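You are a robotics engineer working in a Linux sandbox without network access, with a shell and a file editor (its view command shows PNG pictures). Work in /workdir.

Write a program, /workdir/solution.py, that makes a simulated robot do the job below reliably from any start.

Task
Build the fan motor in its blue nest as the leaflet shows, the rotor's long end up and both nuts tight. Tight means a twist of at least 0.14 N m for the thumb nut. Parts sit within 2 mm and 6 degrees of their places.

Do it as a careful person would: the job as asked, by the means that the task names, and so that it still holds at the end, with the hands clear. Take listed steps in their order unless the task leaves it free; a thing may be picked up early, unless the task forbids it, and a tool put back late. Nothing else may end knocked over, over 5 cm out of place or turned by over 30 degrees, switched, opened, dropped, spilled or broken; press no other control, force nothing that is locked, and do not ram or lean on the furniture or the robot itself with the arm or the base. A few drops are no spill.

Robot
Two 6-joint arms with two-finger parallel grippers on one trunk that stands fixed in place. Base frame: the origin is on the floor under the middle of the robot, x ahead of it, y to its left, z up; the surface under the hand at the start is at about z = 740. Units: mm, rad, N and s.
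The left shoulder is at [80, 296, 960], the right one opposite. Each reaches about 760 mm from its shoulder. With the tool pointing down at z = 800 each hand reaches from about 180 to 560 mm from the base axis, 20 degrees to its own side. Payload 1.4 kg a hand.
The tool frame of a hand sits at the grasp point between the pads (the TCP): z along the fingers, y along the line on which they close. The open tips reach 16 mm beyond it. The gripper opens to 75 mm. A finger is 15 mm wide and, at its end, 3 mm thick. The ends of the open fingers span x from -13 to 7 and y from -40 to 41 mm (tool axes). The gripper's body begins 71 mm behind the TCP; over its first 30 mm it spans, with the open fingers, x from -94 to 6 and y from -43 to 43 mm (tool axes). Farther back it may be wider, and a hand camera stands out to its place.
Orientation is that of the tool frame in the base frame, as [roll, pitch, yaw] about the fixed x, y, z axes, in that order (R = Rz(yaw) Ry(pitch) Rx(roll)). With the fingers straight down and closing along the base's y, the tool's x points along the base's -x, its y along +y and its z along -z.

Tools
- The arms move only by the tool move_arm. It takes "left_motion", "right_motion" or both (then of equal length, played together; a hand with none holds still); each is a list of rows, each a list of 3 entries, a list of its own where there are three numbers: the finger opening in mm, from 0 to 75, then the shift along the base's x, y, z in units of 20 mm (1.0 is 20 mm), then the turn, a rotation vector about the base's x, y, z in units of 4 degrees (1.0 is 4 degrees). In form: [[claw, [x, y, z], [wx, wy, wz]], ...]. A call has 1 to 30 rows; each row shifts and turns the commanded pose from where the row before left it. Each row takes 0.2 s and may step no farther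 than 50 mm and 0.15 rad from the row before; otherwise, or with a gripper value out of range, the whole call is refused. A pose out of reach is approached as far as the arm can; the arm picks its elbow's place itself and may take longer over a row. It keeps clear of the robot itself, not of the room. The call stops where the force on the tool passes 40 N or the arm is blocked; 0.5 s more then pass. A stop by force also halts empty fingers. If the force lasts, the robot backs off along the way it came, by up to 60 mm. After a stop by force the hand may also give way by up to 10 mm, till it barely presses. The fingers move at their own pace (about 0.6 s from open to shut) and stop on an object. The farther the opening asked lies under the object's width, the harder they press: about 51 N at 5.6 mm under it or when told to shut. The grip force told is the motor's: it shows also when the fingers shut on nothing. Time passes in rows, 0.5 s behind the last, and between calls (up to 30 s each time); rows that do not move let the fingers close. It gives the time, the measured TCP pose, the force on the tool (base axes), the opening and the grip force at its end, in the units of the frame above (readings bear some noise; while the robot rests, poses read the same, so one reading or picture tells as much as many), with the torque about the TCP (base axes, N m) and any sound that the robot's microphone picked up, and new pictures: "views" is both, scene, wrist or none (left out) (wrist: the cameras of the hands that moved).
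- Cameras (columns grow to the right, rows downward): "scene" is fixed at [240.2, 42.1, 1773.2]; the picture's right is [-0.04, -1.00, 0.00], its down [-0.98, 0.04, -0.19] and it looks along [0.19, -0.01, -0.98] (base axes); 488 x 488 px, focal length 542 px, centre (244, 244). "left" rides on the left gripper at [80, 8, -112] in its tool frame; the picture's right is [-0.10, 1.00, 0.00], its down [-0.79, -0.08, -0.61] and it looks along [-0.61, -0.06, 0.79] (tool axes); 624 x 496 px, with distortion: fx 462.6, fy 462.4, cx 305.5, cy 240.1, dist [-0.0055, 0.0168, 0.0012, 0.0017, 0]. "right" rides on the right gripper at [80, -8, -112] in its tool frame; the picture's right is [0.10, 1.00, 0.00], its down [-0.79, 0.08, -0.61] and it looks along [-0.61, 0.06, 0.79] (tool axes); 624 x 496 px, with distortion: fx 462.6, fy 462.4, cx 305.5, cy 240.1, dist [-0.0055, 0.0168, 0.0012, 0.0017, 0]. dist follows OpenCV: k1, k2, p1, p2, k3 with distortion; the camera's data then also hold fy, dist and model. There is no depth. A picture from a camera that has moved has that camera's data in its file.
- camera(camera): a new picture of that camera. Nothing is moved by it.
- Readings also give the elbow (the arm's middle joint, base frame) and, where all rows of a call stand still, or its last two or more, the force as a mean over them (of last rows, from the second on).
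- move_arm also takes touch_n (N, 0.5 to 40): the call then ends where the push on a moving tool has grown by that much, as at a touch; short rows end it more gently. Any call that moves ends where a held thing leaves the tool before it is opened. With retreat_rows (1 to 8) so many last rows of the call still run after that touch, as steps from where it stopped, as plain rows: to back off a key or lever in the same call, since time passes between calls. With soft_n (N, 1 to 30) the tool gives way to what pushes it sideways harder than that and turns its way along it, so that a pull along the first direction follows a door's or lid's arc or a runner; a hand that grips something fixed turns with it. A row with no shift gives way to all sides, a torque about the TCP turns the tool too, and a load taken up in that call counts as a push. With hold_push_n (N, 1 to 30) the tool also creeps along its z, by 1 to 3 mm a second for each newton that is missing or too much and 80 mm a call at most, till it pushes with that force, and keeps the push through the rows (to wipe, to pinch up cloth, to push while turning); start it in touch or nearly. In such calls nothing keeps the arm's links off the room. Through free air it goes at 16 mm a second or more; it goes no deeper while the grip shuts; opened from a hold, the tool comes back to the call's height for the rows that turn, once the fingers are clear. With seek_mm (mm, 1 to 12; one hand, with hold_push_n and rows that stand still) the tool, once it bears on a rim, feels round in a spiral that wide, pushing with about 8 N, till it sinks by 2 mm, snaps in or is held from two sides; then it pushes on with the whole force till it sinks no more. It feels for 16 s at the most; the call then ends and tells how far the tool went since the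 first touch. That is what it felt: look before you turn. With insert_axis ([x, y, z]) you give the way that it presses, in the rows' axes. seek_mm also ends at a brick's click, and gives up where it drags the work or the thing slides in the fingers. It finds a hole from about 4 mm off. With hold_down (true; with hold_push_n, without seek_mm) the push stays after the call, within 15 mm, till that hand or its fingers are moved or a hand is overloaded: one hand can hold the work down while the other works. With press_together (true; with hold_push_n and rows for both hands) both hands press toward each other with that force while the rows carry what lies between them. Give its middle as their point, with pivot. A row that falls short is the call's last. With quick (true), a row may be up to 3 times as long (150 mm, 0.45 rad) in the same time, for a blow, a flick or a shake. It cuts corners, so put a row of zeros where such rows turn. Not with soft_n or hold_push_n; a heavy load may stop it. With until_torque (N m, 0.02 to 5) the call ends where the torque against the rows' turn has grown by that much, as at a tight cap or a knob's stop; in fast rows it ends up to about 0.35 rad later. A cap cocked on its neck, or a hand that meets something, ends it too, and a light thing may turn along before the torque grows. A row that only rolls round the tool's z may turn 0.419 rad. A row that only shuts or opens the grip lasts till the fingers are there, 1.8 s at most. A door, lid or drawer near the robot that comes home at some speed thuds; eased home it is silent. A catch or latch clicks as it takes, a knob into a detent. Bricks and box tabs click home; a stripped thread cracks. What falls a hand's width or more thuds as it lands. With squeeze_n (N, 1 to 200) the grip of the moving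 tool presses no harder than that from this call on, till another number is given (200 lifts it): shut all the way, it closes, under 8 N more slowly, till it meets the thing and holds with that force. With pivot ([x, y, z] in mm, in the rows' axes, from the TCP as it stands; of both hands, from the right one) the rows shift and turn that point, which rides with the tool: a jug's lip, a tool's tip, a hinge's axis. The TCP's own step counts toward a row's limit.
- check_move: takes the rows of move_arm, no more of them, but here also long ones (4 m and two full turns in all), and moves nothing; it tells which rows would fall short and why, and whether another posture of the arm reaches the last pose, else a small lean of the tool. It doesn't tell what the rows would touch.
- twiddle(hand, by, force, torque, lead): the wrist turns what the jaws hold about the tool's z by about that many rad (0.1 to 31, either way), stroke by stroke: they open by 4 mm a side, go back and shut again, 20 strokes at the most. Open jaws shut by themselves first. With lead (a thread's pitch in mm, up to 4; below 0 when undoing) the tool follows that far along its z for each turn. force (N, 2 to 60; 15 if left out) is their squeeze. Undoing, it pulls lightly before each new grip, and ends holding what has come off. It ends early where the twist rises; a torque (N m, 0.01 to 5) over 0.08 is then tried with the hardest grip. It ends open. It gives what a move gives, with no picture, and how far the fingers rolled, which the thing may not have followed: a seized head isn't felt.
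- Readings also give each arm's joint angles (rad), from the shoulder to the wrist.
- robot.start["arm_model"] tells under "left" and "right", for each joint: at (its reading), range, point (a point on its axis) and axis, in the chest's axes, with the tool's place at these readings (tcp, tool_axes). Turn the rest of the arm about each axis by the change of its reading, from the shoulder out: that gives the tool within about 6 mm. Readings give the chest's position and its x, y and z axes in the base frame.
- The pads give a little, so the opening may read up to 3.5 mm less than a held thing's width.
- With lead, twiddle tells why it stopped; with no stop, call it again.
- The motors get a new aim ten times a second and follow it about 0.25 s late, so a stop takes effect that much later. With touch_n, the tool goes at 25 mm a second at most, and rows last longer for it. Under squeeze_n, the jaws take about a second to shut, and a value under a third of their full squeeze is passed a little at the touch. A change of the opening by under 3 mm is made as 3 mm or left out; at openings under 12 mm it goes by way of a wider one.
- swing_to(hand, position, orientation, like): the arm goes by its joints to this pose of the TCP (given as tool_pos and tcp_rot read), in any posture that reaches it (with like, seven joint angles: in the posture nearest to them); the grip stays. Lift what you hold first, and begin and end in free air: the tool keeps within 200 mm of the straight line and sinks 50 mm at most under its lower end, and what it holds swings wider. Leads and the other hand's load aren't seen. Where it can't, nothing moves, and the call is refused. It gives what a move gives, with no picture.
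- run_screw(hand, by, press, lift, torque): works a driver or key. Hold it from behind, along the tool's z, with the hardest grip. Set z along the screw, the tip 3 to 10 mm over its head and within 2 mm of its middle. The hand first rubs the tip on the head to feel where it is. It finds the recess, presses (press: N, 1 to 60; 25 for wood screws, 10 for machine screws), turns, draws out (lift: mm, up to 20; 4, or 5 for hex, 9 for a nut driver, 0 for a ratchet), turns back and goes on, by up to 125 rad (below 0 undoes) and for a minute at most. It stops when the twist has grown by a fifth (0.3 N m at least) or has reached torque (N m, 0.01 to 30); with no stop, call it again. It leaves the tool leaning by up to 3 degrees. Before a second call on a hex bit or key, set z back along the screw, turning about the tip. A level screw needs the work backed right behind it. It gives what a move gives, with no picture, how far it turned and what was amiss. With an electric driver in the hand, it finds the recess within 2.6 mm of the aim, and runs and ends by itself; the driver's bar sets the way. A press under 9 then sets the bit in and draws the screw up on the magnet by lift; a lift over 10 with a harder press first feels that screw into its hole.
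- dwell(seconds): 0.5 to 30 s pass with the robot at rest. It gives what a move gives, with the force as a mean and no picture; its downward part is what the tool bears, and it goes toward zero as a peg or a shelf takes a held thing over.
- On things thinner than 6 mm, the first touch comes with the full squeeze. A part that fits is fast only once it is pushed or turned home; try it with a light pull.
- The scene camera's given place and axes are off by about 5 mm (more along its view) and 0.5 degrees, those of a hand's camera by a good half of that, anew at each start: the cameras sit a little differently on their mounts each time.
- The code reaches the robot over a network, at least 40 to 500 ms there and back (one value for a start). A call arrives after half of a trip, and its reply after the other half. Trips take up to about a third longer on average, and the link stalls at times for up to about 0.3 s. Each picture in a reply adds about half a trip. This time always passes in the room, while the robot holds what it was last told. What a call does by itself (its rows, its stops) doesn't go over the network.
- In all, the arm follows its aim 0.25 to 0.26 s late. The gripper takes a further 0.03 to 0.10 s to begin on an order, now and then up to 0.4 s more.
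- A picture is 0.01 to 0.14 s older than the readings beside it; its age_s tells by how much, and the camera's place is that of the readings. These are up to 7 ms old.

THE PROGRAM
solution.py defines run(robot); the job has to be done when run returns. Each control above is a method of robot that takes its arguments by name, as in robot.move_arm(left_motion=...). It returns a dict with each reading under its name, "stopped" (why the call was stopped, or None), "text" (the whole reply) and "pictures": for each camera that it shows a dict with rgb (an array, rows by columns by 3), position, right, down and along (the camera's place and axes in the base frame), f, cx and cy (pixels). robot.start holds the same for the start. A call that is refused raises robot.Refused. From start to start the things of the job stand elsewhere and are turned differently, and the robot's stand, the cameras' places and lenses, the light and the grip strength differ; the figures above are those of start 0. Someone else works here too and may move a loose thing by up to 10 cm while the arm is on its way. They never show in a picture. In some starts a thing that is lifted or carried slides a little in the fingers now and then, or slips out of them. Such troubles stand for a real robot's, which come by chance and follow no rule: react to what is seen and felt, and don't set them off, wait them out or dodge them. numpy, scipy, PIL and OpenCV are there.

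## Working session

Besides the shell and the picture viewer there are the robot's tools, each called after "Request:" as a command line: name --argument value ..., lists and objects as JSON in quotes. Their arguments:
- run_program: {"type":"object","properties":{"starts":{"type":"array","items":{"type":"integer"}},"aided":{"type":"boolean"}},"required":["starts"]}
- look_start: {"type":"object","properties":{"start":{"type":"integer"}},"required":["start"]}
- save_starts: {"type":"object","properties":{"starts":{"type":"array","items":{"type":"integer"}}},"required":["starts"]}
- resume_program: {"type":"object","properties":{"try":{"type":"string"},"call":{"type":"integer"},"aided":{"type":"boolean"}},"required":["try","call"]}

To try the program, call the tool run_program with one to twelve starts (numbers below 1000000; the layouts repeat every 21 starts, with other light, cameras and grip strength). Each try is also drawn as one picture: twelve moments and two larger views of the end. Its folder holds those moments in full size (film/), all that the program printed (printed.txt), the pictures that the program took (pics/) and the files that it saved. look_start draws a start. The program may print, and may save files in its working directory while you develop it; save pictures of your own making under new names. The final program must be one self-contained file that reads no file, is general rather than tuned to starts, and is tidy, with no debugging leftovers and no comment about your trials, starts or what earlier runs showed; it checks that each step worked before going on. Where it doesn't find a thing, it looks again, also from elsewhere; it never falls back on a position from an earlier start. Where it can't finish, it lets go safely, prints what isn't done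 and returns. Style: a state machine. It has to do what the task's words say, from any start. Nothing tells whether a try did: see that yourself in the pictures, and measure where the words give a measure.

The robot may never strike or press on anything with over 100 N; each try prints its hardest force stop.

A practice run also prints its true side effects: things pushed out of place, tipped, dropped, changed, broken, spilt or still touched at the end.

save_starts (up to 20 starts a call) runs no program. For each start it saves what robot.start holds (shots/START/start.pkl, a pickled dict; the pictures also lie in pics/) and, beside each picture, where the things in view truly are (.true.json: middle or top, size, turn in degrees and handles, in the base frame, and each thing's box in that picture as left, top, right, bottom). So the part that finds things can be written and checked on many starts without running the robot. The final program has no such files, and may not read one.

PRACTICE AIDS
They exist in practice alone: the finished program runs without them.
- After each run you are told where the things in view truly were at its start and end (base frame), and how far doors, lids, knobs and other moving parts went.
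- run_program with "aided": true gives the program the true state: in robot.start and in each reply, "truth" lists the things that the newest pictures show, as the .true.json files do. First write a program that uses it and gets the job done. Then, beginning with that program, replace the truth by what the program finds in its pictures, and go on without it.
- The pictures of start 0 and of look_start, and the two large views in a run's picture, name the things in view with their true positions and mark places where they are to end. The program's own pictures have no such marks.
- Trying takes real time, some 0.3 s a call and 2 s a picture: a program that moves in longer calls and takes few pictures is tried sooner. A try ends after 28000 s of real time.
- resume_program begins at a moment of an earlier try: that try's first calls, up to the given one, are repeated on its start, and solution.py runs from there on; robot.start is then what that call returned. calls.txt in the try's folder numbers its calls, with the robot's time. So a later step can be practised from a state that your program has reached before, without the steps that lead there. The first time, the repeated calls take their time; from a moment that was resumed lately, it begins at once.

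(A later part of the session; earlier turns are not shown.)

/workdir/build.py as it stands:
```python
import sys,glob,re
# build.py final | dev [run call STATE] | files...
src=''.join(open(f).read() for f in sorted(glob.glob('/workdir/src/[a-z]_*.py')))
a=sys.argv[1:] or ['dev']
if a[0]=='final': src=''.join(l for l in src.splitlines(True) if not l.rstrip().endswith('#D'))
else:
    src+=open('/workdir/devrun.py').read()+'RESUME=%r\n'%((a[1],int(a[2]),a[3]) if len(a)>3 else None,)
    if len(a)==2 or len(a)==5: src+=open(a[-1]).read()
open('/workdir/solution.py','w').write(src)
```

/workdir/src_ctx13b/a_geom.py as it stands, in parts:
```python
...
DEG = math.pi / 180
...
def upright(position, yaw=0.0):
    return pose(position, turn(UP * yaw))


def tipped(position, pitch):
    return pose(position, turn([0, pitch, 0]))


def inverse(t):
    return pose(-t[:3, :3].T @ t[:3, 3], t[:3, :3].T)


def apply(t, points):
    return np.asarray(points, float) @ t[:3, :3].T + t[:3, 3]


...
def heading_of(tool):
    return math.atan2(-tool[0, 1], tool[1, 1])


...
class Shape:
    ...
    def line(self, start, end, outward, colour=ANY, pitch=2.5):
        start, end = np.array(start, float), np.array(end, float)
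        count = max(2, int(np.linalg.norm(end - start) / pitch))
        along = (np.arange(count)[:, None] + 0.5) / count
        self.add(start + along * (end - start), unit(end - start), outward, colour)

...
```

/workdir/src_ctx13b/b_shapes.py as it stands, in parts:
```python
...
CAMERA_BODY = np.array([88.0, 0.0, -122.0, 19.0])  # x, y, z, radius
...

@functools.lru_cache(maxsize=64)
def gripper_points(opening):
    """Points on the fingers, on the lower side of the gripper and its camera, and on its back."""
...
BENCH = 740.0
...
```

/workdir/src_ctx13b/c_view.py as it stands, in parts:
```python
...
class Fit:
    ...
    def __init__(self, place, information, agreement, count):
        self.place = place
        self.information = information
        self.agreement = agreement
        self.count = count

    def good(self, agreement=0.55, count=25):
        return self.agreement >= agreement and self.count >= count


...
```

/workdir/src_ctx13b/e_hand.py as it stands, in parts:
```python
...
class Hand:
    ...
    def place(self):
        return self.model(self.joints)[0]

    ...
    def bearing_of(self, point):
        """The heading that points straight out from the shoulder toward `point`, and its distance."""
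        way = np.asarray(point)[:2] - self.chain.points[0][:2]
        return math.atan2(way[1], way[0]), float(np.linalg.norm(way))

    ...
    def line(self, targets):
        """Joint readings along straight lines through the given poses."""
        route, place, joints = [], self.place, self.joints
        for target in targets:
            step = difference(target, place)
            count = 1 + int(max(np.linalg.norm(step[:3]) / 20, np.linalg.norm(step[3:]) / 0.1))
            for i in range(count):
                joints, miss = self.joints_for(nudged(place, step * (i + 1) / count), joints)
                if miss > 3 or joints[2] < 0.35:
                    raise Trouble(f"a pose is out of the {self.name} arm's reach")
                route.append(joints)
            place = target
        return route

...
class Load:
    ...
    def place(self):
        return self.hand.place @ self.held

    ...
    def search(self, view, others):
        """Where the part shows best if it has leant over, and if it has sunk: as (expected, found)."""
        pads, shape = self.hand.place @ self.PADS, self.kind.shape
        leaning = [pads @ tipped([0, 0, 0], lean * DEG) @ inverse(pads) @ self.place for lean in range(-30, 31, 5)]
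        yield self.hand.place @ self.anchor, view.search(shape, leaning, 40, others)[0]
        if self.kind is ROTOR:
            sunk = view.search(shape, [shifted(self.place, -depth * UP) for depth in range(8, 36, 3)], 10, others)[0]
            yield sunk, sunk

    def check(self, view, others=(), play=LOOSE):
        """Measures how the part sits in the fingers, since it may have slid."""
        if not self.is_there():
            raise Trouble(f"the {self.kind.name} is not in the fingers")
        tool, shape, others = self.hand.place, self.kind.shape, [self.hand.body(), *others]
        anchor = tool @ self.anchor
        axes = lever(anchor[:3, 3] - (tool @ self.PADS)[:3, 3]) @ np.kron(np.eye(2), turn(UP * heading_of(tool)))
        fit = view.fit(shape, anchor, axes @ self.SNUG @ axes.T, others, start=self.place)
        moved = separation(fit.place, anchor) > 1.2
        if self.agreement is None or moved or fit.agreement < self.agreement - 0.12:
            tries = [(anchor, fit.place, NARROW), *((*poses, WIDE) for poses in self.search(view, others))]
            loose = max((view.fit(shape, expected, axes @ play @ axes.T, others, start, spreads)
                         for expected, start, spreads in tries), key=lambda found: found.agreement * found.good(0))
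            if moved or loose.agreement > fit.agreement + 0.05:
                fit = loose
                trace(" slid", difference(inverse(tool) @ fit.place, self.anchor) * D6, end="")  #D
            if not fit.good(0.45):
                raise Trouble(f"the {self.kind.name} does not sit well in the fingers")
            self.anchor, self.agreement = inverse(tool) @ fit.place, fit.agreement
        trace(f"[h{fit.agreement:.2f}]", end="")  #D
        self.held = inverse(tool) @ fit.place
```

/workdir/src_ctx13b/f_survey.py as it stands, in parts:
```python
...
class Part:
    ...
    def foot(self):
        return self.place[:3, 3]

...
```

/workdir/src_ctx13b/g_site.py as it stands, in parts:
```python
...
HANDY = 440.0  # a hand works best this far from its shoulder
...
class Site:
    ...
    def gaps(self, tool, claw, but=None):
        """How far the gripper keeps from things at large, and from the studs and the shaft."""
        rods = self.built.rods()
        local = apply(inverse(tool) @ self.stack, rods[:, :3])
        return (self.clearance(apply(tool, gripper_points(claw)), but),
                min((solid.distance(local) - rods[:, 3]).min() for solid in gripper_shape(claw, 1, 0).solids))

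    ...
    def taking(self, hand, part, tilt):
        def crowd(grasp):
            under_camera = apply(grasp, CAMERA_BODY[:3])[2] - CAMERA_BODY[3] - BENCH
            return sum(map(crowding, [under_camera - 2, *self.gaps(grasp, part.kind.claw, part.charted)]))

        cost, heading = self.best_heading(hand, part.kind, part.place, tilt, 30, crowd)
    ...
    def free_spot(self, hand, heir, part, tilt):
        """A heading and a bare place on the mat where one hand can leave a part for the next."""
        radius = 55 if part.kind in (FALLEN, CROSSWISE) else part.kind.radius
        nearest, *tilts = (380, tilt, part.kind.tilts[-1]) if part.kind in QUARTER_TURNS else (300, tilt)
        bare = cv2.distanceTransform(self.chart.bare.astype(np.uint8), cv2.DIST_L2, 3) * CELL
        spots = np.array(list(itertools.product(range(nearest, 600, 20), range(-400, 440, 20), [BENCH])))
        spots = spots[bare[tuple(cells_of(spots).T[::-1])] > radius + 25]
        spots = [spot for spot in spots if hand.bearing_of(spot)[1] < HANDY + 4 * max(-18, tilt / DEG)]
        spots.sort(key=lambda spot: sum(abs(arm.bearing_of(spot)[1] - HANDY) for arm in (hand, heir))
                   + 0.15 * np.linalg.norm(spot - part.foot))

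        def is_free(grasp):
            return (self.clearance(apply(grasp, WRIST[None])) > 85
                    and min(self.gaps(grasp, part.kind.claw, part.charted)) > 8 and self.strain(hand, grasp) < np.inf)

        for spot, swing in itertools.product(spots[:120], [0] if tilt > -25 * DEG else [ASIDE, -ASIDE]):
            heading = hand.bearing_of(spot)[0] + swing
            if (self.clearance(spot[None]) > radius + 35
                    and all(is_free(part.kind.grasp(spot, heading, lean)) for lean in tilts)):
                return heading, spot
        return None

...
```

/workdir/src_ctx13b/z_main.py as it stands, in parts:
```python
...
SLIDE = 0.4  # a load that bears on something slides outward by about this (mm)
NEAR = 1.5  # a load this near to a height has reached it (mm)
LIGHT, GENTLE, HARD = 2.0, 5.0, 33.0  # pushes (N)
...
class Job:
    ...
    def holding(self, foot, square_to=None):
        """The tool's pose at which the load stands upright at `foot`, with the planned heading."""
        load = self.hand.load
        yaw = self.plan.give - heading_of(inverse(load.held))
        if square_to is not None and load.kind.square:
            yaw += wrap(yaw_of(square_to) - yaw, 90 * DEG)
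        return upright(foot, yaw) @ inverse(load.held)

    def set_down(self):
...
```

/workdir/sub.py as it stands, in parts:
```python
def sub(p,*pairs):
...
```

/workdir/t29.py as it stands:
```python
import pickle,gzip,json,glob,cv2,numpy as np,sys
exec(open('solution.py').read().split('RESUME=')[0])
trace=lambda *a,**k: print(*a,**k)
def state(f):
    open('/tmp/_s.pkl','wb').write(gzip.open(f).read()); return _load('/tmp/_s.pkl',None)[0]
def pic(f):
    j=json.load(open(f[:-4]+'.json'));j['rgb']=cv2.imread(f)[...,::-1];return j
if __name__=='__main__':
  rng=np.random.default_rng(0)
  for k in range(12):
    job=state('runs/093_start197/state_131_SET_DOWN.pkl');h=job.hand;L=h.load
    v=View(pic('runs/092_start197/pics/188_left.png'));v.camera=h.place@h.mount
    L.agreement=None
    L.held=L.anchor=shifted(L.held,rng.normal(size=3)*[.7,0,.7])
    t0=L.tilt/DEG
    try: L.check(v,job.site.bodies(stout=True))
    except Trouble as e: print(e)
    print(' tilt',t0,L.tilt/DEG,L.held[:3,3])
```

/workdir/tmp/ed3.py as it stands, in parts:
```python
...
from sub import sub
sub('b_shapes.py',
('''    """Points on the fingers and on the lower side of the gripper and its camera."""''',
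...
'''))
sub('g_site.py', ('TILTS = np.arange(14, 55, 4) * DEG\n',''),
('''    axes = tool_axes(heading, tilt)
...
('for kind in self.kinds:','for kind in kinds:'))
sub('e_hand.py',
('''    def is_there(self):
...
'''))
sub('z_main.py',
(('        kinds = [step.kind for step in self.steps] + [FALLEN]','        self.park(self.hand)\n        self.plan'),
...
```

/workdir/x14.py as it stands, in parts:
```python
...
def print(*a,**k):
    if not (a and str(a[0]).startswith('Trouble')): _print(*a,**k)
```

```bash
cd /workdir && python - <<'E'
from sub import sub
sub('b_shapes.py',('''@functools.lru_cache(maxsize=64)
def gripper_shape(''','''def lowest_of_body(tool):
    """The lowest point of the gripper's body and its camera."""
    points = apply(tool, gripper_points(0)[gripper_points(0)[:, 2] < -60])
    return points[points[:, 2].argmin()]


@functools.lru_cache(maxsize=64)
def gripper_shape('''))
sub('g_site.py',('''            under_camera = apply(grasp, CAMERA_BODY[:3])[2] - CAMERA_BODY[3] - BENCH
            return sum(map(crowding, [under_camera - 2, *self.gaps(grasp, part.kind.claw, part.charted)]))
''','''            over_bench = lowest_of_body(grasp)[2] - BENCH - 2.5
            return sum(map(crowding, [over_bench, *self.gaps(grasp, part.kind.claw, part.charted)]))
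'''),
('''        spots = [spot for spot in spots if hand.bearing_of(spot)[1] < HANDY + 4 * max(-18, tilt / DEG)]
''','''        spots = [spot for spot in spots if hand.bearing_of(spot)[1] < HANDY + 4 * max(-18, tilt / DEG)
                 and all(np.linalg.norm(spot - place[:3, 3]) > 80 for _, place in self.mishaps)]
'''))
sub('z_main.py',('''        """The tool's pose at which the load stands upright at `foot`, with the planned heading."""
''','''        """The tool's pose that has the load at `foot` with the planned heading, as upright as the bench allows."""
'''),
('''        return upright(foot, yaw) @ inverse(load.held)
''','''        tool = upright(foot, yaw) @ inverse(load.held)
        pivot = upright(foot, heading_of(tool))
        ahead, _, above = apply(inverse(pivot), lowest_of_body(tool))
        short = max(0.0, BODY_GAP - above - max(0.0, foot[2] - BENCH))
        return pivot @ tipped([0, 0, 0], -short / ahead) @ inverse(pivot) @ tool
'''),
('''NEAR = 1.5  #''','''BODY_GAP = 7.0  # the gripper's body and its camera keep this far over the bench (mm)
NEAR = 1.5  #'''))
sub('c_view.py',('''        self.count = count

''','''        self.count = count
        self.support = (agreement - 0.3) * count  # the edges that agree beyond chance

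'''))
sub('e_hand.py',('''for expected, start, spreads in tries), key=lambda found: found.agreement * found.good(0))''',
'''for expected, start, spreads in tries), key=lambda found: found.support)'''),
('''        leaning = [pads @ tipped([0, 0, 0], lean * DEG) @ inverse(pads) @ self.place for lean in range(-30, 31, 5)]
''','''        leans = range(-10, 11, 5) if isinstance(self.kind, Low) else range(-30, 31, 5)
        leaning = [pads @ tipped([0, 0, 0], lean * DEG) @ inverse(pads) @ self.place for lean in leans]
'''),
('''                if miss > 3 or joints[2] < 0.35:''','''                if miss > 3 or joints[2] < min(0.35, self.joints[2] - 0.15):'''))
E
python build.py dev x2.py && python t29.py
```

```text
[h0.72] tilt 49.95302298452381 49.98313177381985 [ 9.13  0.11 18.26]
[h0.69] tilt 49.95302298452381 49.92174848064605 [ 9.18  0.13 18.14]
[h0.72] tilt 49.95302298452381 50.10978640686138 [ 9.73  0.12 17.28]
 slid [ 1.68  0.12  1.41 -0.06 -0.11  0.07][h0.72] tilt 49.95302298452381 49.84754618258963 [ 8.9   0.12 18.68]
 slid [ 2.52  0.14  2.14 -0.06 -0.08  0.06][h0.72] tilt 49.95302298452381 49.87698724355928 [ 9.    0.13 18.52]
 slid [ 1.52  0.14  1.32 -0.06 -0.04  0.07][h0.72] tilt 49.95302298452381 49.91551902154239 [ 9.11  0.13 18.34]
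[h0.70] tilt 49.95302298452381 49.94832538154238 [ 9.38  0.13 17.8 ]
[h0.73] tilt 49.95302298452381 50.03023131652959 [ 9.44  0.11 17.78]
[h0.71] tilt 49.95302298452381 50.04840726208902 [ 9.67  0.15 17.38]
 slid [ 1.47  0.13  1.24 -0.06 -0.1   0.07][h0.72] tilt 49.95302298452381 49.85643378731395 [ 8.93  0.12 18.64]
 slid [ 1.61  0.14  1.37 -0.06 -0.08  0.06][h0.72] tilt 49.95302298452381 49.87616162654132 [ 9.01  0.13 18.5 ]
[h0.72] tilt 49.95302298452381 50.010578923269826 [ 9.29  0.1  18.01]
```

```bash
cd /workdir && python - <<'E'
import cv2,numpy as np
ims=[]
for n in (274,277,278,279,280,290,298,318):
    im=cv2.imread(f'runs/092_start205/pics/{n}_left.png')[::-1,::-1][200:430,200:480]
    im=cv2.resize(im,None,fx=1.6,fy=1.6,interpolation=cv2.INTER_CUBIC)
    for y in range(0,368,46): cv2.line(im,(0,y),(12,y),(0,255,255))
    cv2.putText(im,str(n),(20,20),0,.6,(0,255,255));ims.append(im)
cv2.imwrite('tmp/a.png',np.vstack([np.hstack(ims[:4]),np.hstack(ims[4:])]))
E
```

```text
(no output)
```

View /workdir/tmp/a.png

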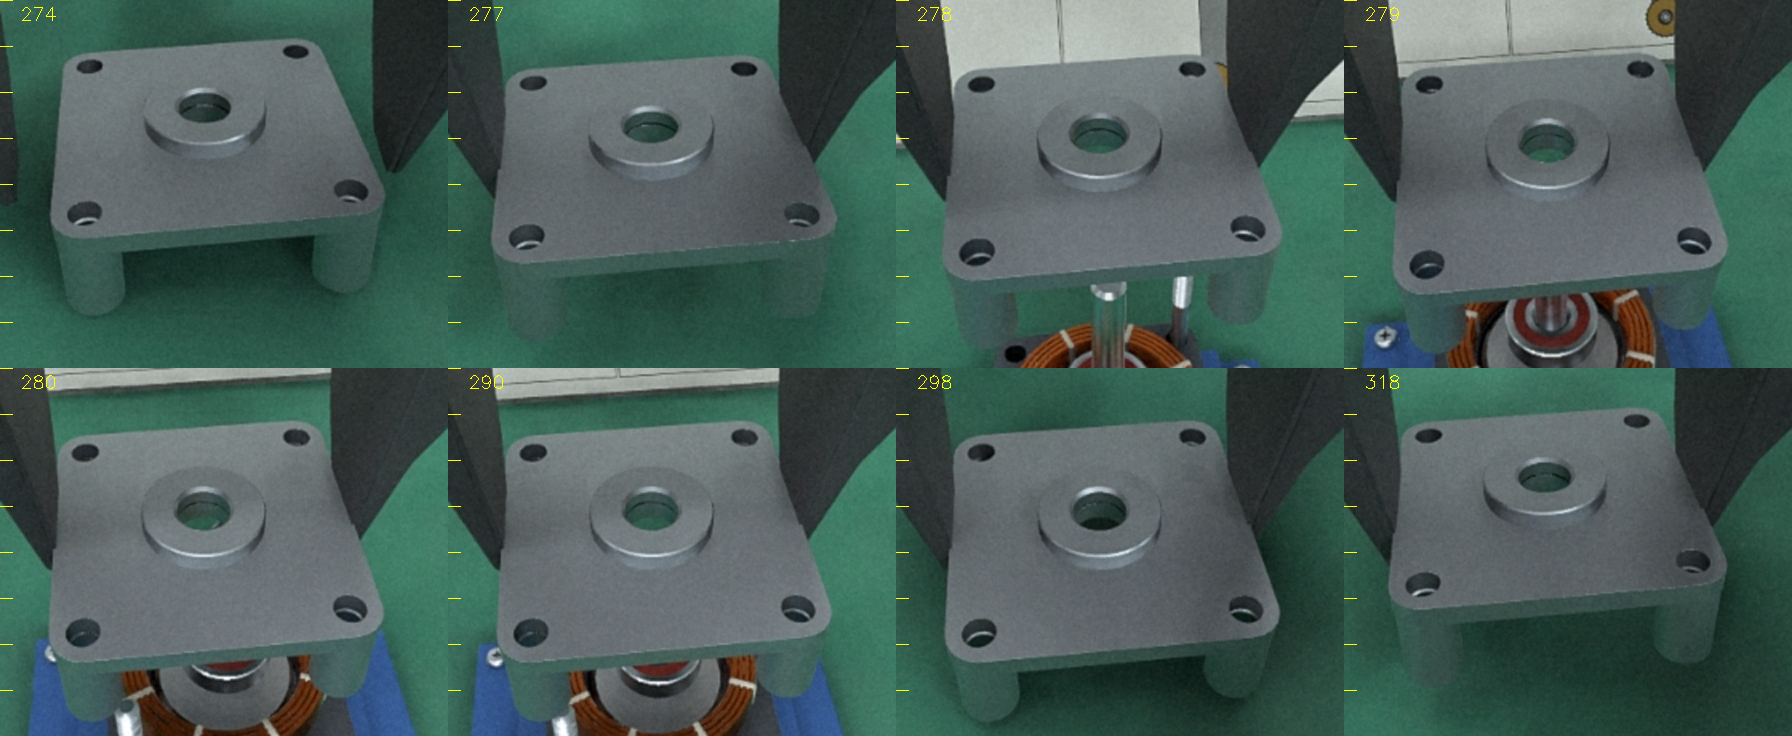

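```bash
cd /workdir && cat runs/092_start207/printed.txt; python - <<'E'
import json,glob,os,cv2,numpy as np
ims=[]
for f in sorted(glob.glob('/workdir/runs/092_start207/pics/*.json')):
    n=int(os.path.basename(f)[:3])
    if 28<=n<=175:
        j=json.load(open(f));print(os.path.basename(f)[:5],j['position'],j['along'][2],end=' | ')
        ims.append((n,f))
E
grep -A22 "INSERT lower" runs/093_start207/log.txt | cut -c1-150 | head -40
```

```text
Trouble: the lower bearing does not go in.
Trouble: the lower bearing does not go in.
The first nut holds a twist of 0.30 N m.
The second nut holds a twist of 0.22 N m.
The motor is built and both nuts are tight.
029_l [424.7, 74.3, 832.5] -0.4272 | 030_l [427.1, 72.6, 820.2] -0.4257 | 034_l [426.8, 72.8, 815.4] -0.423 | 037_l [428.5, 71.8, 835.5] -0.4217 | 039_l [446.6, 176.2, 905.0] -0.4073 | 040_l [444.1, 177.3, 876.8] -0.4183 | 041_l [443.8, 177.1, 848.4] -0.4301 | 043_l [444.2, 175.9, 833.3] -0.4245 | 044_l [446.7, 174.6, 829.1] -0.4075 | 045_l [447.1, 174.7, 830.2] -0.416 | 047_l [446.7, 175.2, 831.2] -0.4204 | 048_l [446.3, 174.7, 831.2] -0.4208 | 052_l [446.3, 175.2, 834.5] -0.4175 | 053_l [447.7, 175.1, 830.2] -0.4148 | 054_l [447.4, 174.9, 830.7] -0.416 | 056_l [447.0, 174.9, 831.3] -0.4184 | 057_l [447.3, 175.2, 831.1] -0.4219 | 061_l [448.0, 174.8, 835.8] -0.4132 | 062_l [447.8, 175.0, 830.8] -0.4187 | 063_l [447.3, 174.8, 831.1] -0.4188 | 065_l [447.2, 175.0, 831.1] -0.4207 | 066_l [446.9, 174.5, 831.2] -0.4211 | 070_l [446.3, 176.0, 834.5] -0.4218 | 071_l [445.7, 175.6, 831.3] -0.4266 | 072_l [445.9, 176.1, 831.4] -0.4279 | 073_l [445.9, 176.5, 831.6] -0.4274 | 075_l [445.8, 176.4, 831.6] -0.4283 | 078_l [445.6, 175.7, 832.3] -0.4242 | 079_l [446.9, 175.6, 830.1] -0.4152 | 081_l [446.0, 176.1, 831.4] -0.4237 |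 082_l [445.9, 176.0, 831.5] -0.4235 | 083_l [445.9, 175.5, 831.8] -0.4283 | 087_l [446.4, 176.3, 834.6] -0.4287 | 088_l [446.2, 176.2, 832.0] -0.4291 | 089_l [446.0, 176.5, 831.8] -0.4275 | 090_l [446.0, 176.6, 831.6] -0.4279 | 092_l [445.6, 175.7, 831.4] -0.4282 | 095_l [446.0, 176.5, 832.1] -0.4251 | 096_l [446.0, 176.3, 831.4] -0.4262 | 097_l [446.2, 176.7, 831.4] -0.4267 | 099_l [446.1, 176.8, 831.3] -0.4267 | 100_l [446.1, 176.7, 831.3] -0.4267 | 103_l [445.6, 179.1, 908.0] -0.4278 | 104_l [445.6, 178.1, 879.9] -0.4358 | 106_l [447.4, 176.3, 853.5] -0.4396 | 107_l [447.1, 176.0, 841.6] -0.4312 | 108_l [445.6, 176.8, 833.5] -0.4284 | 109_l [446.5, 176.7, 830.8] -0.4229 | 110_l [446.4, 177.0, 830.9] -0.4234 | 112_l [446.5, 177.1, 830.9] -0.4235 | 113_l [445.8, 177.1, 830.3] -0.4183 | 116_l [447.6, 176.7, 834.4] -0.4155 | 117_l [446.7, 177.1, 831.0] -0.4248 | 119_l [446.4, 176.6, 831.3] -0.4234 | 120_l [446.2, 177.0, 831.0] -0.4206 | 121_l [446.0, 177.1, 830.3] -0.419 | 124_l [446.5, 177.3, 830.4] -0.4153 | 125_l [446.1, 176.9, 830.6] -0.4202 | 127_l [445.8, 176.7, 830.7] -0.4228 | 128_l [445.7, 176.9, 830.6] -0.4222 | 129_l [445.4, 176.4, 830.4] -0.4218 | 132_l [444.4, 178.6, 832.5] -0.4279 | 133_l [448.9, 176.7, 830.4] -0.4158 | 135_l [448.0, 176.8, 830.8] -0.4166 | 136_l [448.0, 176.5, 830.6] -0.4155 | 137_l [448.3, 176.9, 830.4] -0.4146 | 140_l [445.8, 177.0, 833.2] -0.4094 | 141_l [445.3, 175.7, 829.9] -0.4166 | 143_l [445.9, 175.6, 830.7] -0.4216 | 144_l [445.7, 175.8, 830.8] -0.4215 | 145_l [446.0, 176.3, 830.9] -0.4194 | 148_l [446.5, 176.2, 834.5] -0.4224 | 149_l [448.8, 174.9, 830.1] -0.4145 | 150_l [448.4, 175.2, 830.0] -0.4117 | 152_l [448.0, 175.7, 830.8] -0.4164 | 153_l [447.9, 175.7, 830.7] -0.4169 | 156_l [446.1, 177.8, 833.1] -0.4196 | 157_l [446.7, 177.0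, 831.0] -0.4235 | 158_l [446.0, 177.1, 830.6] -0.4191 | 159_l [446.4, 176.8, 830.7] -0.4228 | 161_l [446.0, 177.0, 829.8] -0.4151 | 170_l [336.1, 148.6, 815.4] -0.4336 | 175_l [245.2, 328.9, 1080.6] -0.7315 | == INSERT lower bearing call 31 pics 21 t 62.7 real 51
[h0.86][0.96/151][0.86/187] hover (2.7644920993758517, 95.65124392542089)
[h0.91][0.96/229][0.90/264] -> [67.65] [ 0.2 -0.2 -0.1] [-1.6 -0.3 68.4] 
[h0.89][0.96/293][0.84/256] -> [40.44] [ 0.7  0.5 -0.1] [-4.2  0.7 37.9] 
[h0.92][0.97/302][0.86/246] -> [27.9] [ 0.4  0.  -0. ] [-1.9 -0.  26.7] 
[h0.92][0.95/301][0.86/235] -> [20.9] [ 0.5  0.  -0.1] [-0.7 -0.4 21.4] 
[h0.91][0.96/300][0.83/228] -> [18.9 14.4] [ 0.2 -0.6 -0.1] [ 0.9 -1.1 18.7] 
[h0.86][0.96/301][0.84/231] -> [18.2] [ 0.1 -0.6  0. ] [ 0.8 -1.  18.8] -2.0
[h0.89][0.95/304][0.91/209] -> [18.28] [ 0.4 -0.2  0. ] [-0.2 -0.1 17.6] -2.0

== REGRIP lower bearing call 39 pics 29 t 77.9 real 71
  pushed 10.0 [-3.4, 1.4, 7.6]
  { 45 taken }
(!)[0.95/309][0.87/218] regrip [-0.42 -0.53 -1.92  0.8  -0.07  0.03]
  { 49 taken }
[0.96/308][0.86/228] regrip [-0.89 -1.09 -0.08  0.49 -0.19 -0.07]
 regripped 20.5
  pushed 30.0 [1.6, -0.6, 26.5]

== CHECK lower bearing call 53 pics 31 t 95.5 real 93
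[0.98/249][0.84/250] on stack 0.91 154 [ 0.01 -0.1  14.44  0.18 -0.79  0.  ]

== PRESS lower bearing call 55 pics 32 t 99.3 real 96
```

```bash
cd /workdir && python - <<'E'
import cv2,numpy as np
ims=[]
for n in (34,37,43,44,48,57,75,100,113,129,153,161):
    im=cv2.imread(f'runs/092_start207/pics/{n:03d}_left.png')[::-1,::-1][230:400,230:450]
    im=cv2.resize(im,None,fx=2,fy=2,interpolation=cv2.INTER_CUBIC)
    cv2.putText(im,str(n),(20,20),0,.6,(0,255,255));ims.append(im)
cv2.imwrite('tmp/a.png',np.vstack([np.hstack(ims[:4]),np.hstack(ims[4:8]),np.hstack(ims[8:])]))
E
```

```text
(no output)
```

View /workdir/tmp/a.png

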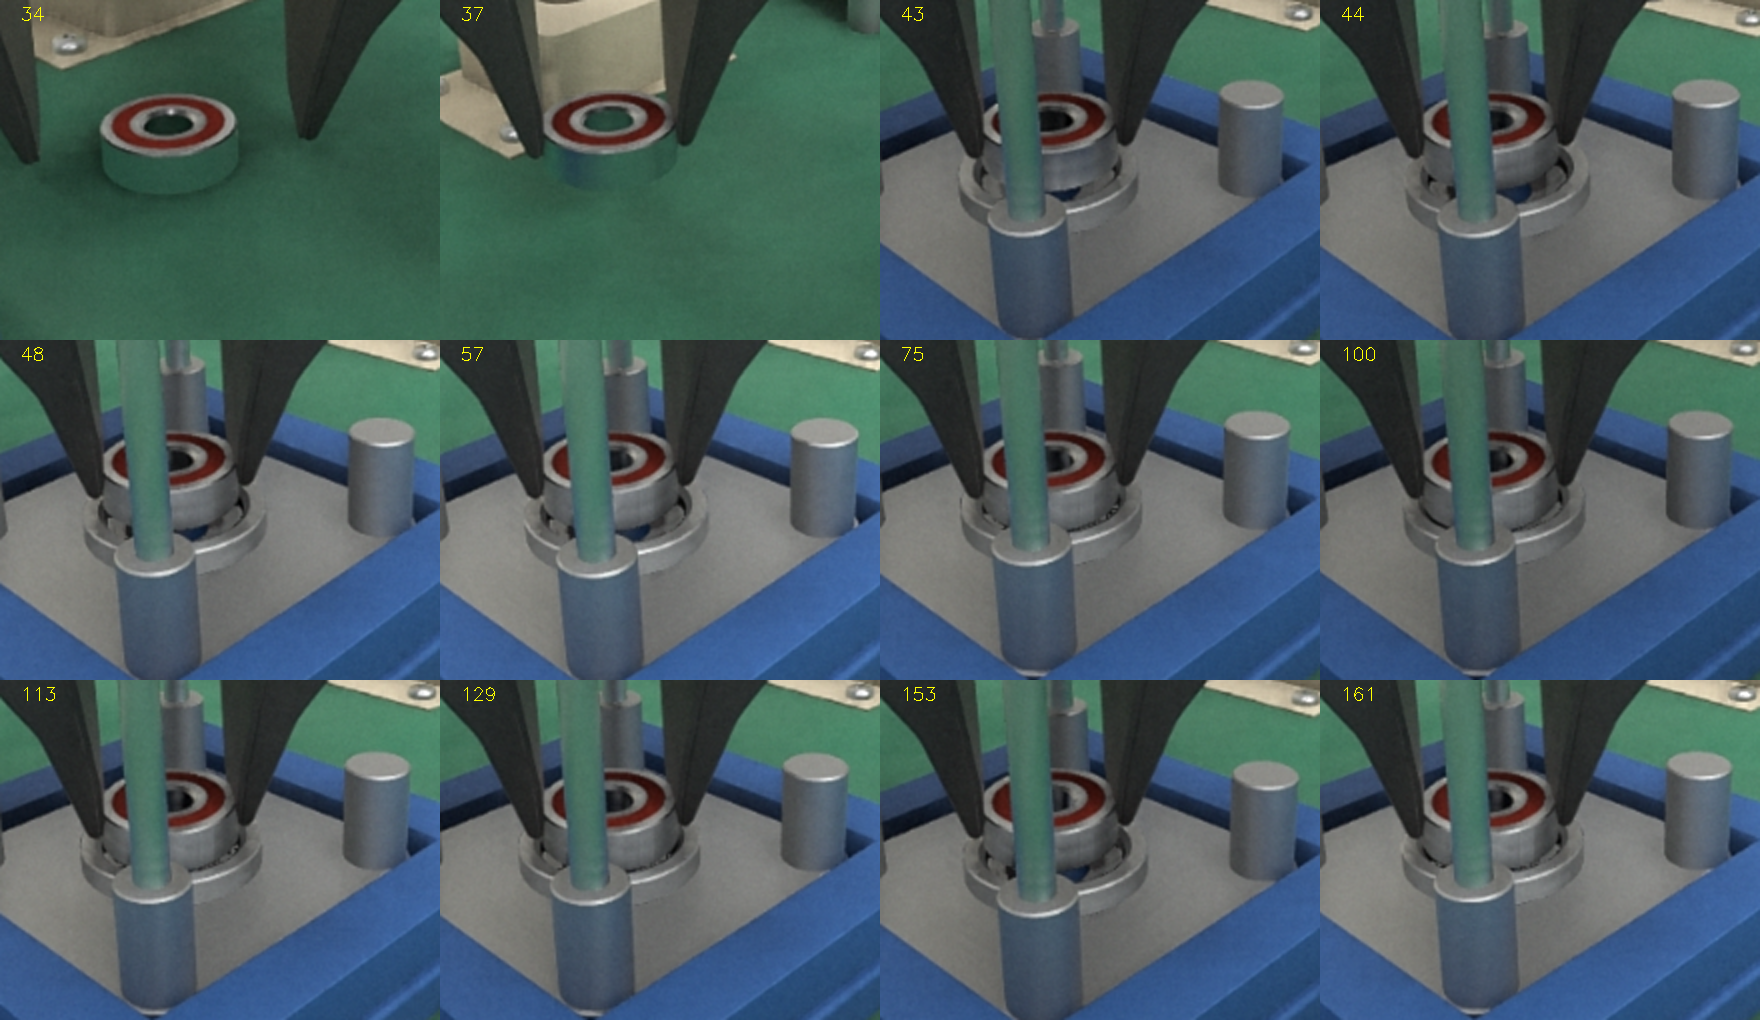

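```bash
cd /workdir && cat x2.py; cat sm.py; python build.py dev x2.py
```

```text
Job.run_down=lambda job: State.NEXT_STEP
STEPS[5].seat=STEPS[6].seat=74.6
import sys,glob,re
# short summary: only the unusual states of runs
LIM=dict(FIND_NEST=3,CALIBRATE=11,SURVEY=6,PICK=11,INSERT=14,RELEASE=5,REGRIP=14,CHECK=2,PRESS=12,RUN_DOWN=0,TIGHTEN=0,NEXT_STEP=0,FINISH=3)
for f in sorted(sum((glob.glob(f'/workdir/runs/{a}*/log.txt') for a in sys.argv[1:]),[])):
    L=open(f).read().split('\n');out=f.split('/')[-2]+':';step=None;real=''
    S=[(i,re.match(r'== (\w+) (.*) call (\d+) pics (\d+) t (\S+) real (\d+)',l)) for i,l in enumerate(L) if l.startswith('== ')]
    for k,(i,m) in enumerate(S):
        j,n=S[k+1] if k+1<len(S) else (len(L),m);c=int(n[3])-int(m[3]);x=''
        for l in L[i:j]:
            if l.startswith('TROUBLE'): x+='<<'+l.split(' ',2)[2][:60]+'>>'
            s=re.search(r'slid \[([^]]*)\]',l)
            if s:
                v=list(map(float,s[1].split()));d=sum(a*a for a in v[:3])**.5
                if d>1.5 or abs(v[4])>3: x+=f'~{d:.0f}/{v[4]:.0f}'
            if re.search(r'\{ \d+ ',l) and not re.search(r'taken|torque grew|hardest at \d+ N \}',l): x+='{'+l.split('{')[1][:70]+'}'
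        if x or c>LIM.get(m[1],-1) or m[1]=='PRESS' and 'lower' not in m[2]:
            if m[2]!=step: step=m[2];out+=f' | {step}'
            out+=f' {m[1][:4].lower()}@{m[3]}+{c}'+x
        real=m[1]+' t '+m[5]+' real '+m[6]
    print(out,'||',real)
```

Request:
run_program --starts '[300,301,302,303,304,305,306,307,308,309,310,311]' --aided true

```text
start 300: the program ran to its end; ended at 853 s after 369 calls; force stops 0; side effects: none; picture: runs/094_start300/film.png
truly, at the start (base frame, mm): ball bearing middle [424.0, -34.0, 743.0], turned -44.0 degrees; ball bearing middle [519.0, 102.0, 743.0], turned 67.0 degrees; wound stator middle [565.0, 215.0, 758.0], turned -113.0 degrees; rotor middle [461.0, 23.0, 786.0], turned -98.0 degrees; front motor bracket middle [548.0, -287.0, 752.0], turned -144.0 degrees; thumb nut middle [431.0, 91.0, 746.0], turned -148.0 degrees; thumb nut middle [600.0, 130.0, 746.0], turned 106.0 degrees; rear motor bracket middle [585.0, -10.0, 783.0], turned -90.0 degrees
truly, at the end (base frame, mm): wound stator middle [585.0, -10.0, 780.0], turned -90.0 degrees; rotor middle [584.0, -10.0, 796.0], turned -108.0 degrees; front motor bracket middle [585.0, -10.0, 802.0], turned 180.0 degrees; thumb nut middle [608.0, -33.0, 821.0], turned -175.0 degrees; thumb nut middle [561.0, 13.0, 821.0], turned 80.0 degrees; rear motor bracket middle [585.0, -10.0, 783.0], turned -90.0 degrees
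Trouble: the lower bearing does not go in.
Trouble: the lower bearing does not go in.
The motor is built and both nuts are tight.

start 301: the program ran to its end; ended at 438 s after 228 calls; force stops 0; side effects: none; picture: runs/094_start301/film.png
truly, at the start (base frame, mm): ball bearing middle [628.0, -36.0, 743.0], turned 79.0 degrees; ball bearing middle [508.0, 285.0, 743.0], turned 90.0 degrees; wound stator middle [552.0, 144.0, 758.0], turned 84.0 degrees; rotor middle [653.0, -165.0, 786.0], turned -140.0 degrees; front motor bracket middle [458.0, -261.0, 752.0], turned 138.0 degrees; thumb nut middle [485.0, 122.0, 746.0], turned -124.0 degrees; thumb nut middle [435.0, -109.0, 746.0], turned 109.0 degrees
truly, at the end (base frame, mm): wound stator middle [535.0, -11.0, 780.0], turned 90.0 degrees; rotor middle [536.0, -11.0, 796.0], turned -126.0 degrees; front motor bracket middle [535.0, -11.0, 802.0], turned 90.0 degrees; thumb nut middle [512.0, 13.0, 821.0], turned -144.0 degrees; thumb nut middle [558.0, -33.0, 821.0], turned 97.0 degrees; rear motor bracket middle [535.0, -10.0, 783.0], turned -90.0 degrees
The motor is built and both nuts are tight.

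start 302: the program ran to its end; ended at 504 s after 250 calls; force stops 0; side effects: none; picture: runs/094_start302/film.png
truly, at the start (base frame, mm): ball bearing middle [688.0, 43.0, 743.0], turned -108.0 degrees; ball bearing middle [368.0, 77.0, 743.0], turned 169.0 degrees; wound stator middle [531.0, 164.0, 758.0], turned 123.0 degrees; rotor middle [414.0, 21.0, 786.0], turned 66.0 degrees; front motor bracket middle [426.0, -86.0, 752.0], turned -178.0 degrees; thumb nut middle [465.0, 79.0, 746.0], turned 5.0 degrees; thumb nut middle [368.0, -227.0, 746.0], turned -146.0 degrees; rear motor bracket middle [535.0, -10.0, 783.0], turned -90.0 degrees
truly, at the end (base frame, mm): wound stator middle [534.0, -10.0, 780.0], turned -180.0 degrees; rotor middle [534.0, -10.0, 796.0], turned 49.0 degrees; front motor bracket middle [534.0, -10.0, 802.0], turned -180.0 degrees; thumb nut middle [558.0, -33.0, 821.0], turned -9.0 degrees; thumb nut middle [511.0, 13.0, 821.0], turned -121.0 degrees; rear motor bracket middle [535.0, -10.0, 783.0], turned -90.0 degrees
The motor is built and both nuts are tight.

start 303: the program ran to its end; ended at 688 s after 308 calls; force stops 0; side effects: none; picture: runs/094_start303/film.png
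truly, at the start (base frame, mm): ball bearing middle [436.0, 452.0, 743.0], turned 1.0 degrees; ball bearing middle [483.0, 100.0, 743.0], turned 41.0 degrees; wound stator middle [662.0, 44.0, 758.0], turned 40.0 degrees; rotor middle [470.0, 44.0, 786.0], turned -138.0 degrees; front motor bracket middle [371.0, 148.0, 752.0], turned -74.0 degrees; thumb nut middle [579.0, 288.0, 746.0], turned -91.0 degrees; thumb nut middle [662.0, -103.0, 746.0], turned 128.0 degrees; rear motor bracket middle [535.0, 190.0, 783.0], turned -90.0 degrees
truly, at the end (base frame, mm): wound stator middle [535.0, 190.0, 780.0], turned 90.0 degrees; rotor middle [534.0, 190.0, 796.0], turned -117.0 degrees; front motor bracket middle [534.0, 190.0, 802.0], turned -90.0 degrees; thumb nut middle [558.0, 167.0, 821.0], turned -112.0 degrees; thumb nut middle [512.0, 213.0, 821.0], turned -165.0 degrees; rear motor bracket middle [535.0, 190.0, 783.0], turned -90.0 degrees
Trouble: the bearing is no longer where it was.
The motor is built and both nuts are tight.

start 304: the program ran to its end; ended at 565 s after 266 calls; force stops 0; side effects: none; picture: runs/094_start304/film.png
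truly, at the start (base frame, mm): ball bearing middle [447.0, 14.0, 743.0], turned -66.0 degrees; ball bearing middle [522.0, 347.0, 743.0], turned 114.0 degrees; wound stator middle [660.0, 298.0, 758.0], turned 90.0 degrees; rotor middle [377.0, 37.0, 786.0], turned -85.0 degrees; front motor bracket middle [386.0, 133.0, 752.0], turned 27.0 degrees; thumb nut middle [391.0, 314.0, 746.0], turned 116.0 degrees; thumb nut middle [504.0, -53.0, 746.0], turned 100.0 degrees; rear motor bracket middle [535.0, 190.0, 783.0], turned -90.0 degrees
truly, at the end (base frame, mm): wound stator middle [534.0, 190.0, 780.0], turned 90.0 degrees; rotor middle [535.0, 190.0, 796.0], turned -60.0 degrees; front motor bracket middle [534.0, 190.0, 802.0], turned 90.0 degrees; thumb nut middle [558.0, 167.0, 821.0], turned 99.0 degrees; thumb nut middle [511.0, 213.0, 821.0], turned 125.0 degrees; rear motor bracket middle [535.0, 190.0, 783.0], turned -90.0 degrees
Trouble: the front bracket is no longer where it was.
The motor is built and both nuts are tight.

start 305: the program ran to its end; ended at 449 s after 244 calls; force stops 0; side effects: none; picture: runs/094_start305/film.png
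truly, at the start (base frame, mm): ball bearing middle [439.0, 90.0, 743.0], turned -29.0 degrees; ball bearing middle [390.0, 182.0, 743.0], turned 96.0 degrees; wound stator middle [481.0, 213.0, 758.0], turned 102.0 degrees; rotor middle [433.0, 13.0, 786.0], turned -5.0 degrees; front motor bracket middle [620.0, -196.0, 752.0], turned 105.0 degrees; thumb nut middle [654.0, -73.0, 746.0], turned 161.0 degrees; thumb nut middle [550.0, -296.0, 746.0], turned -51.0 degrees; rear motor bracket middle [535.0, 40.0, 783.0], turned -90.0 degrees
truly, at the end (base frame, mm): wound stator middle [535.0, 40.0, 780.0], turned 89.0 degrees; rotor middle [535.0, 40.0, 796.0], turned 6.0 degrees; front motor bracket middle [535.0, 40.0, 802.0], turned 89.0 degrees; thumb nut middle [512.0, 63.0, 821.0], turned -176.0 degrees; thumb nut middle [558.0, 17.0, 821.0], turned -18.0 degrees
The motor is built and both nuts are tight.

start 306: the program ran to its end; ended at 475 s after 236 calls; force stops 0; side effects: none; picture: runs/094_start306/film.png
truly, at the start (base frame, mm): ball bearing middle [523.0, -116.0, 743.0], turned -78.0 degrees; ball bearing middle [310.0, 13.0, 743.0], turned 24.0 degrees; wound stator middle [588.0, 111.0, 758.0], turned 162.0 degrees; rotor middle [507.0, -344.0, 786.0], turned 135.0 degrees; front motor bracket middle [355.0, -60.0, 752.0], turned -50.0 degrees; thumb nut middle [404.0, 43.0, 746.0], turned 129.0 degrees; thumb nut middle [380.0, -211.0, 746.0], turned 22.0 degrees; rear motor bracket middle [535.0, -10.0, 783.0], turned -90.0 degrees
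truly, at the end (base frame, mm): wound stator middle [534.0, -10.0, 780.0], turned -180.0 degrees; rotor middle [534.0, -10.0, 796.0], turned 171.0 degrees; front motor bracket middle [534.0, -10.0, 802.0], turned -90.0 degrees; thumb nut middle [512.0, 13.0, 821.0], turned 116.0 degrees; rear motor bracket middle [535.0, -10.0, 783.0], turned -90.0 degrees
The motor is built and both nuts are tight.

start 307: the program ran to its end; ended at 446 s after 227 calls; force stops 0; side effects: none; picture: runs/094_start307/film.png
truly, at the start (base frame, mm): ball bearing middle [382.0, 134.0, 743.0], turned 10.0 degrees; wound stator middle [604.0, 95.0, 758.0], turned 164.0 degrees; rotor middle [418.0, -258.0, 786.0], turned -180.0 degrees; front motor bracket middle [430.0, -124.0, 752.0], turned 14.0 degrees; thumb nut middle [418.0, -200.0, 746.0], turned -31.0 degrees
truly, at the end (base frame, mm): wound stator middle [534.0, -10.0, 780.0], turned -180.0 degrees; rotor middle [535.0, -10.0, 796.0], turned -158.0 degrees; front motor bracket middle [534.0, -10.0, 802.0], turned 0.0 degrees; thumb nut middle [558.0, -33.0, 821.0], turned 96.0 degrees; thumb nut middle [511.0, 13.0, 821.0], turned -9.0 degrees; rear motor bracket middle [535.0, -10.0, 783.0], turned -90.0 degrees
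The motor is built and both nuts are tight.

start 308: the program ran to its end; ended at 561 s after 271 calls; force stops 0; side effects: none; picture: runs/094_start308/film.png
truly, at the start (base frame, mm): ball bearing middle [530.0, 134.0, 743.0], turned -82.0 degrees; ball bearing middle [490.0, 4.0, 743.0], turned -60.0 degrees; wound stator middle [645.0, 136.0, 758.0], turned 85.0 degrees; rotor middle [530.0, -341.0, 786.0], turned 102.0 degrees; front motor bracket middle [534.0, -160.0, 752.0], turned 131.0 degrees; thumb nut middle [449.0, -25.0, 746.0], turned -85.0 degrees; thumb nut middle [542.0, -230.0, 746.0], turned -162.0 degrees
truly, at the end (base frame, mm): wound stator middle [585.0, -10.0, 780.0], turned 90.0 degrees; rotor middle [585.0, -10.0, 796.0], turned 140.0 degrees; front motor bracket middle [584.0, -10.0, 802.0], turned 90.0 degrees; thumb nut middle [562.0, 13.0, 821.0], turned -79.0 degrees; thumb nut middle [608.0, -33.0, 821.0], turned -133.0 degrees; rear motor bracket middle [585.0, -10.0, 783.0], turned -90.0 degrees
Trouble: stopped in row 4 (right hand): the held thing left the tool; the commanded pose is now the measured one.
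The motor is built and both nuts are tight.

start 309: the program ran to its end; ended at 559 s after 291 calls; force stops 0; side effects: none; picture: runs/094_start309/film.png
truly, at the start (base frame, mm): ball bearing middle [304.0, -2.0, 743.0], turned 117.0 degrees; ball bearing middle [568.0, 275.0, 743.0], turned 108.0 degrees; wound stator middle [616.0, 204.0, 758.0], turned -43.0 degrees; rotor middle [626.0, 99.0, 786.0], turned 109.0 degrees; front motor bracket middle [375.0, -185.0, 752.0], turned 115.0 degrees; thumb nut middle [613.0, 33.0, 746.0], turned -58.0 degrees; thumb nut middle [471.0, -79.0, 746.0], turned 56.0 degrees; rear motor bracket middle [535.0, 90.0, 783.0], turned -90.0 degrees
truly, at the end (base frame, mm): wound stator middle [535.0, 90.0, 780.0], turned 0.0 degrees; rotor middle [534.0, 90.0, 796.0], turned 112.0 degrees; front motor bracket middle [534.0, 90.0, 802.0], turned -180.0 degrees; thumb nut middle [512.0, 113.0, 821.0], turned -31.0 degrees; thumb nut middle [558.0, 67.0, 821.0], turned 93.0 degrees
The motor is built and both nuts are tight.

start 310: the program ran to its end; ended at 652 s after 287 calls; force stops 0; side effects: none; picture: runs/094_start310/film.png
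truly, at the start (base frame, mm): ball bearing middle [398.0, -2.0, 743.0], turned -67.0 degrees; ball bearing middle [659.0, 207.0, 743.0], turned 108.0 degrees; wound stator middle [411.0, 94.0, 758.0], turned 44.0 degrees; rotor middle [639.0, 150.0, 786.0], turned 8.0 degrees; front motor bracket middle [636.0, 60.0, 752.0], turned -173.0 degrees; thumb nut middle [511.0, -96.0, 746.0], turned -142.0 degrees; thumb nut middle [502.0, -151.0, 746.0], turned 167.0 degrees; rear motor bracket middle [535.0, 90.0, 783.0], turned -90.0 degrees
truly, at the end (base frame, mm): wound stator middle [534.0, 90.0, 780.0], turned 90.0 degrees; rotor middle [534.0, 90.0, 796.0], turned -8.0 degrees; front motor bracket middle [535.0, 90.0, 802.0], turned -180.0 degrees; thumb nut middle [558.0, 67.0, 821.0], turned -136.0 degrees; thumb nut middle [511.0, 113.0, 821.0], turned -135.0 degrees
Trouble: the stator is no longer where it was.
The motor is built and both nuts are tight.

start 311: the program ran to its end; ended at 446 s after 228 calls; force stops 0; side effects: none; picture: runs/094_start311/film.png
truly, at the start (base frame, mm): ball bearing middle [420.0, 45.0, 743.0], turned 137.0 degrees; ball bearing middle [439.0, 317.0, 743.0], turned 74.0 degrees; wound stator middle [318.0, 209.0, 758.0], turned -63.0 degrees; rotor middle [602.0, 20.0, 786.0], turned 76.0 degrees; front motor bracket middle [439.0, -249.0, 752.0], turned 156.0 degrees; thumb nut middle [499.0, -63.0, 746.0], turned -63.0 degrees; thumb nut middle [515.0, -119.0, 746.0], turned 158.0 degrees; rear motor bracket middle [535.0, 40.0, 783.0], turned -90.0 degrees
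truly, at the end (base frame, mm): wound stator middle [534.0, 40.0, 780.0], turned 0.0 degrees; rotor middle [534.0, 40.0, 796.0], turned 77.0 degrees; front motor bracket middle [534.0, 40.0, 802.0], turned -180.0 degrees; thumb nut middle [558.0, 17.0, 821.0], turned -52.0 degrees; thumb nut middle [511.0, 63.0, 821.0], turned 171.0 degrees; rear motor bracket middle [535.0, 40.0, 783.0], turned -90.0 degrees
The motor is built and both nuts are tight.
```

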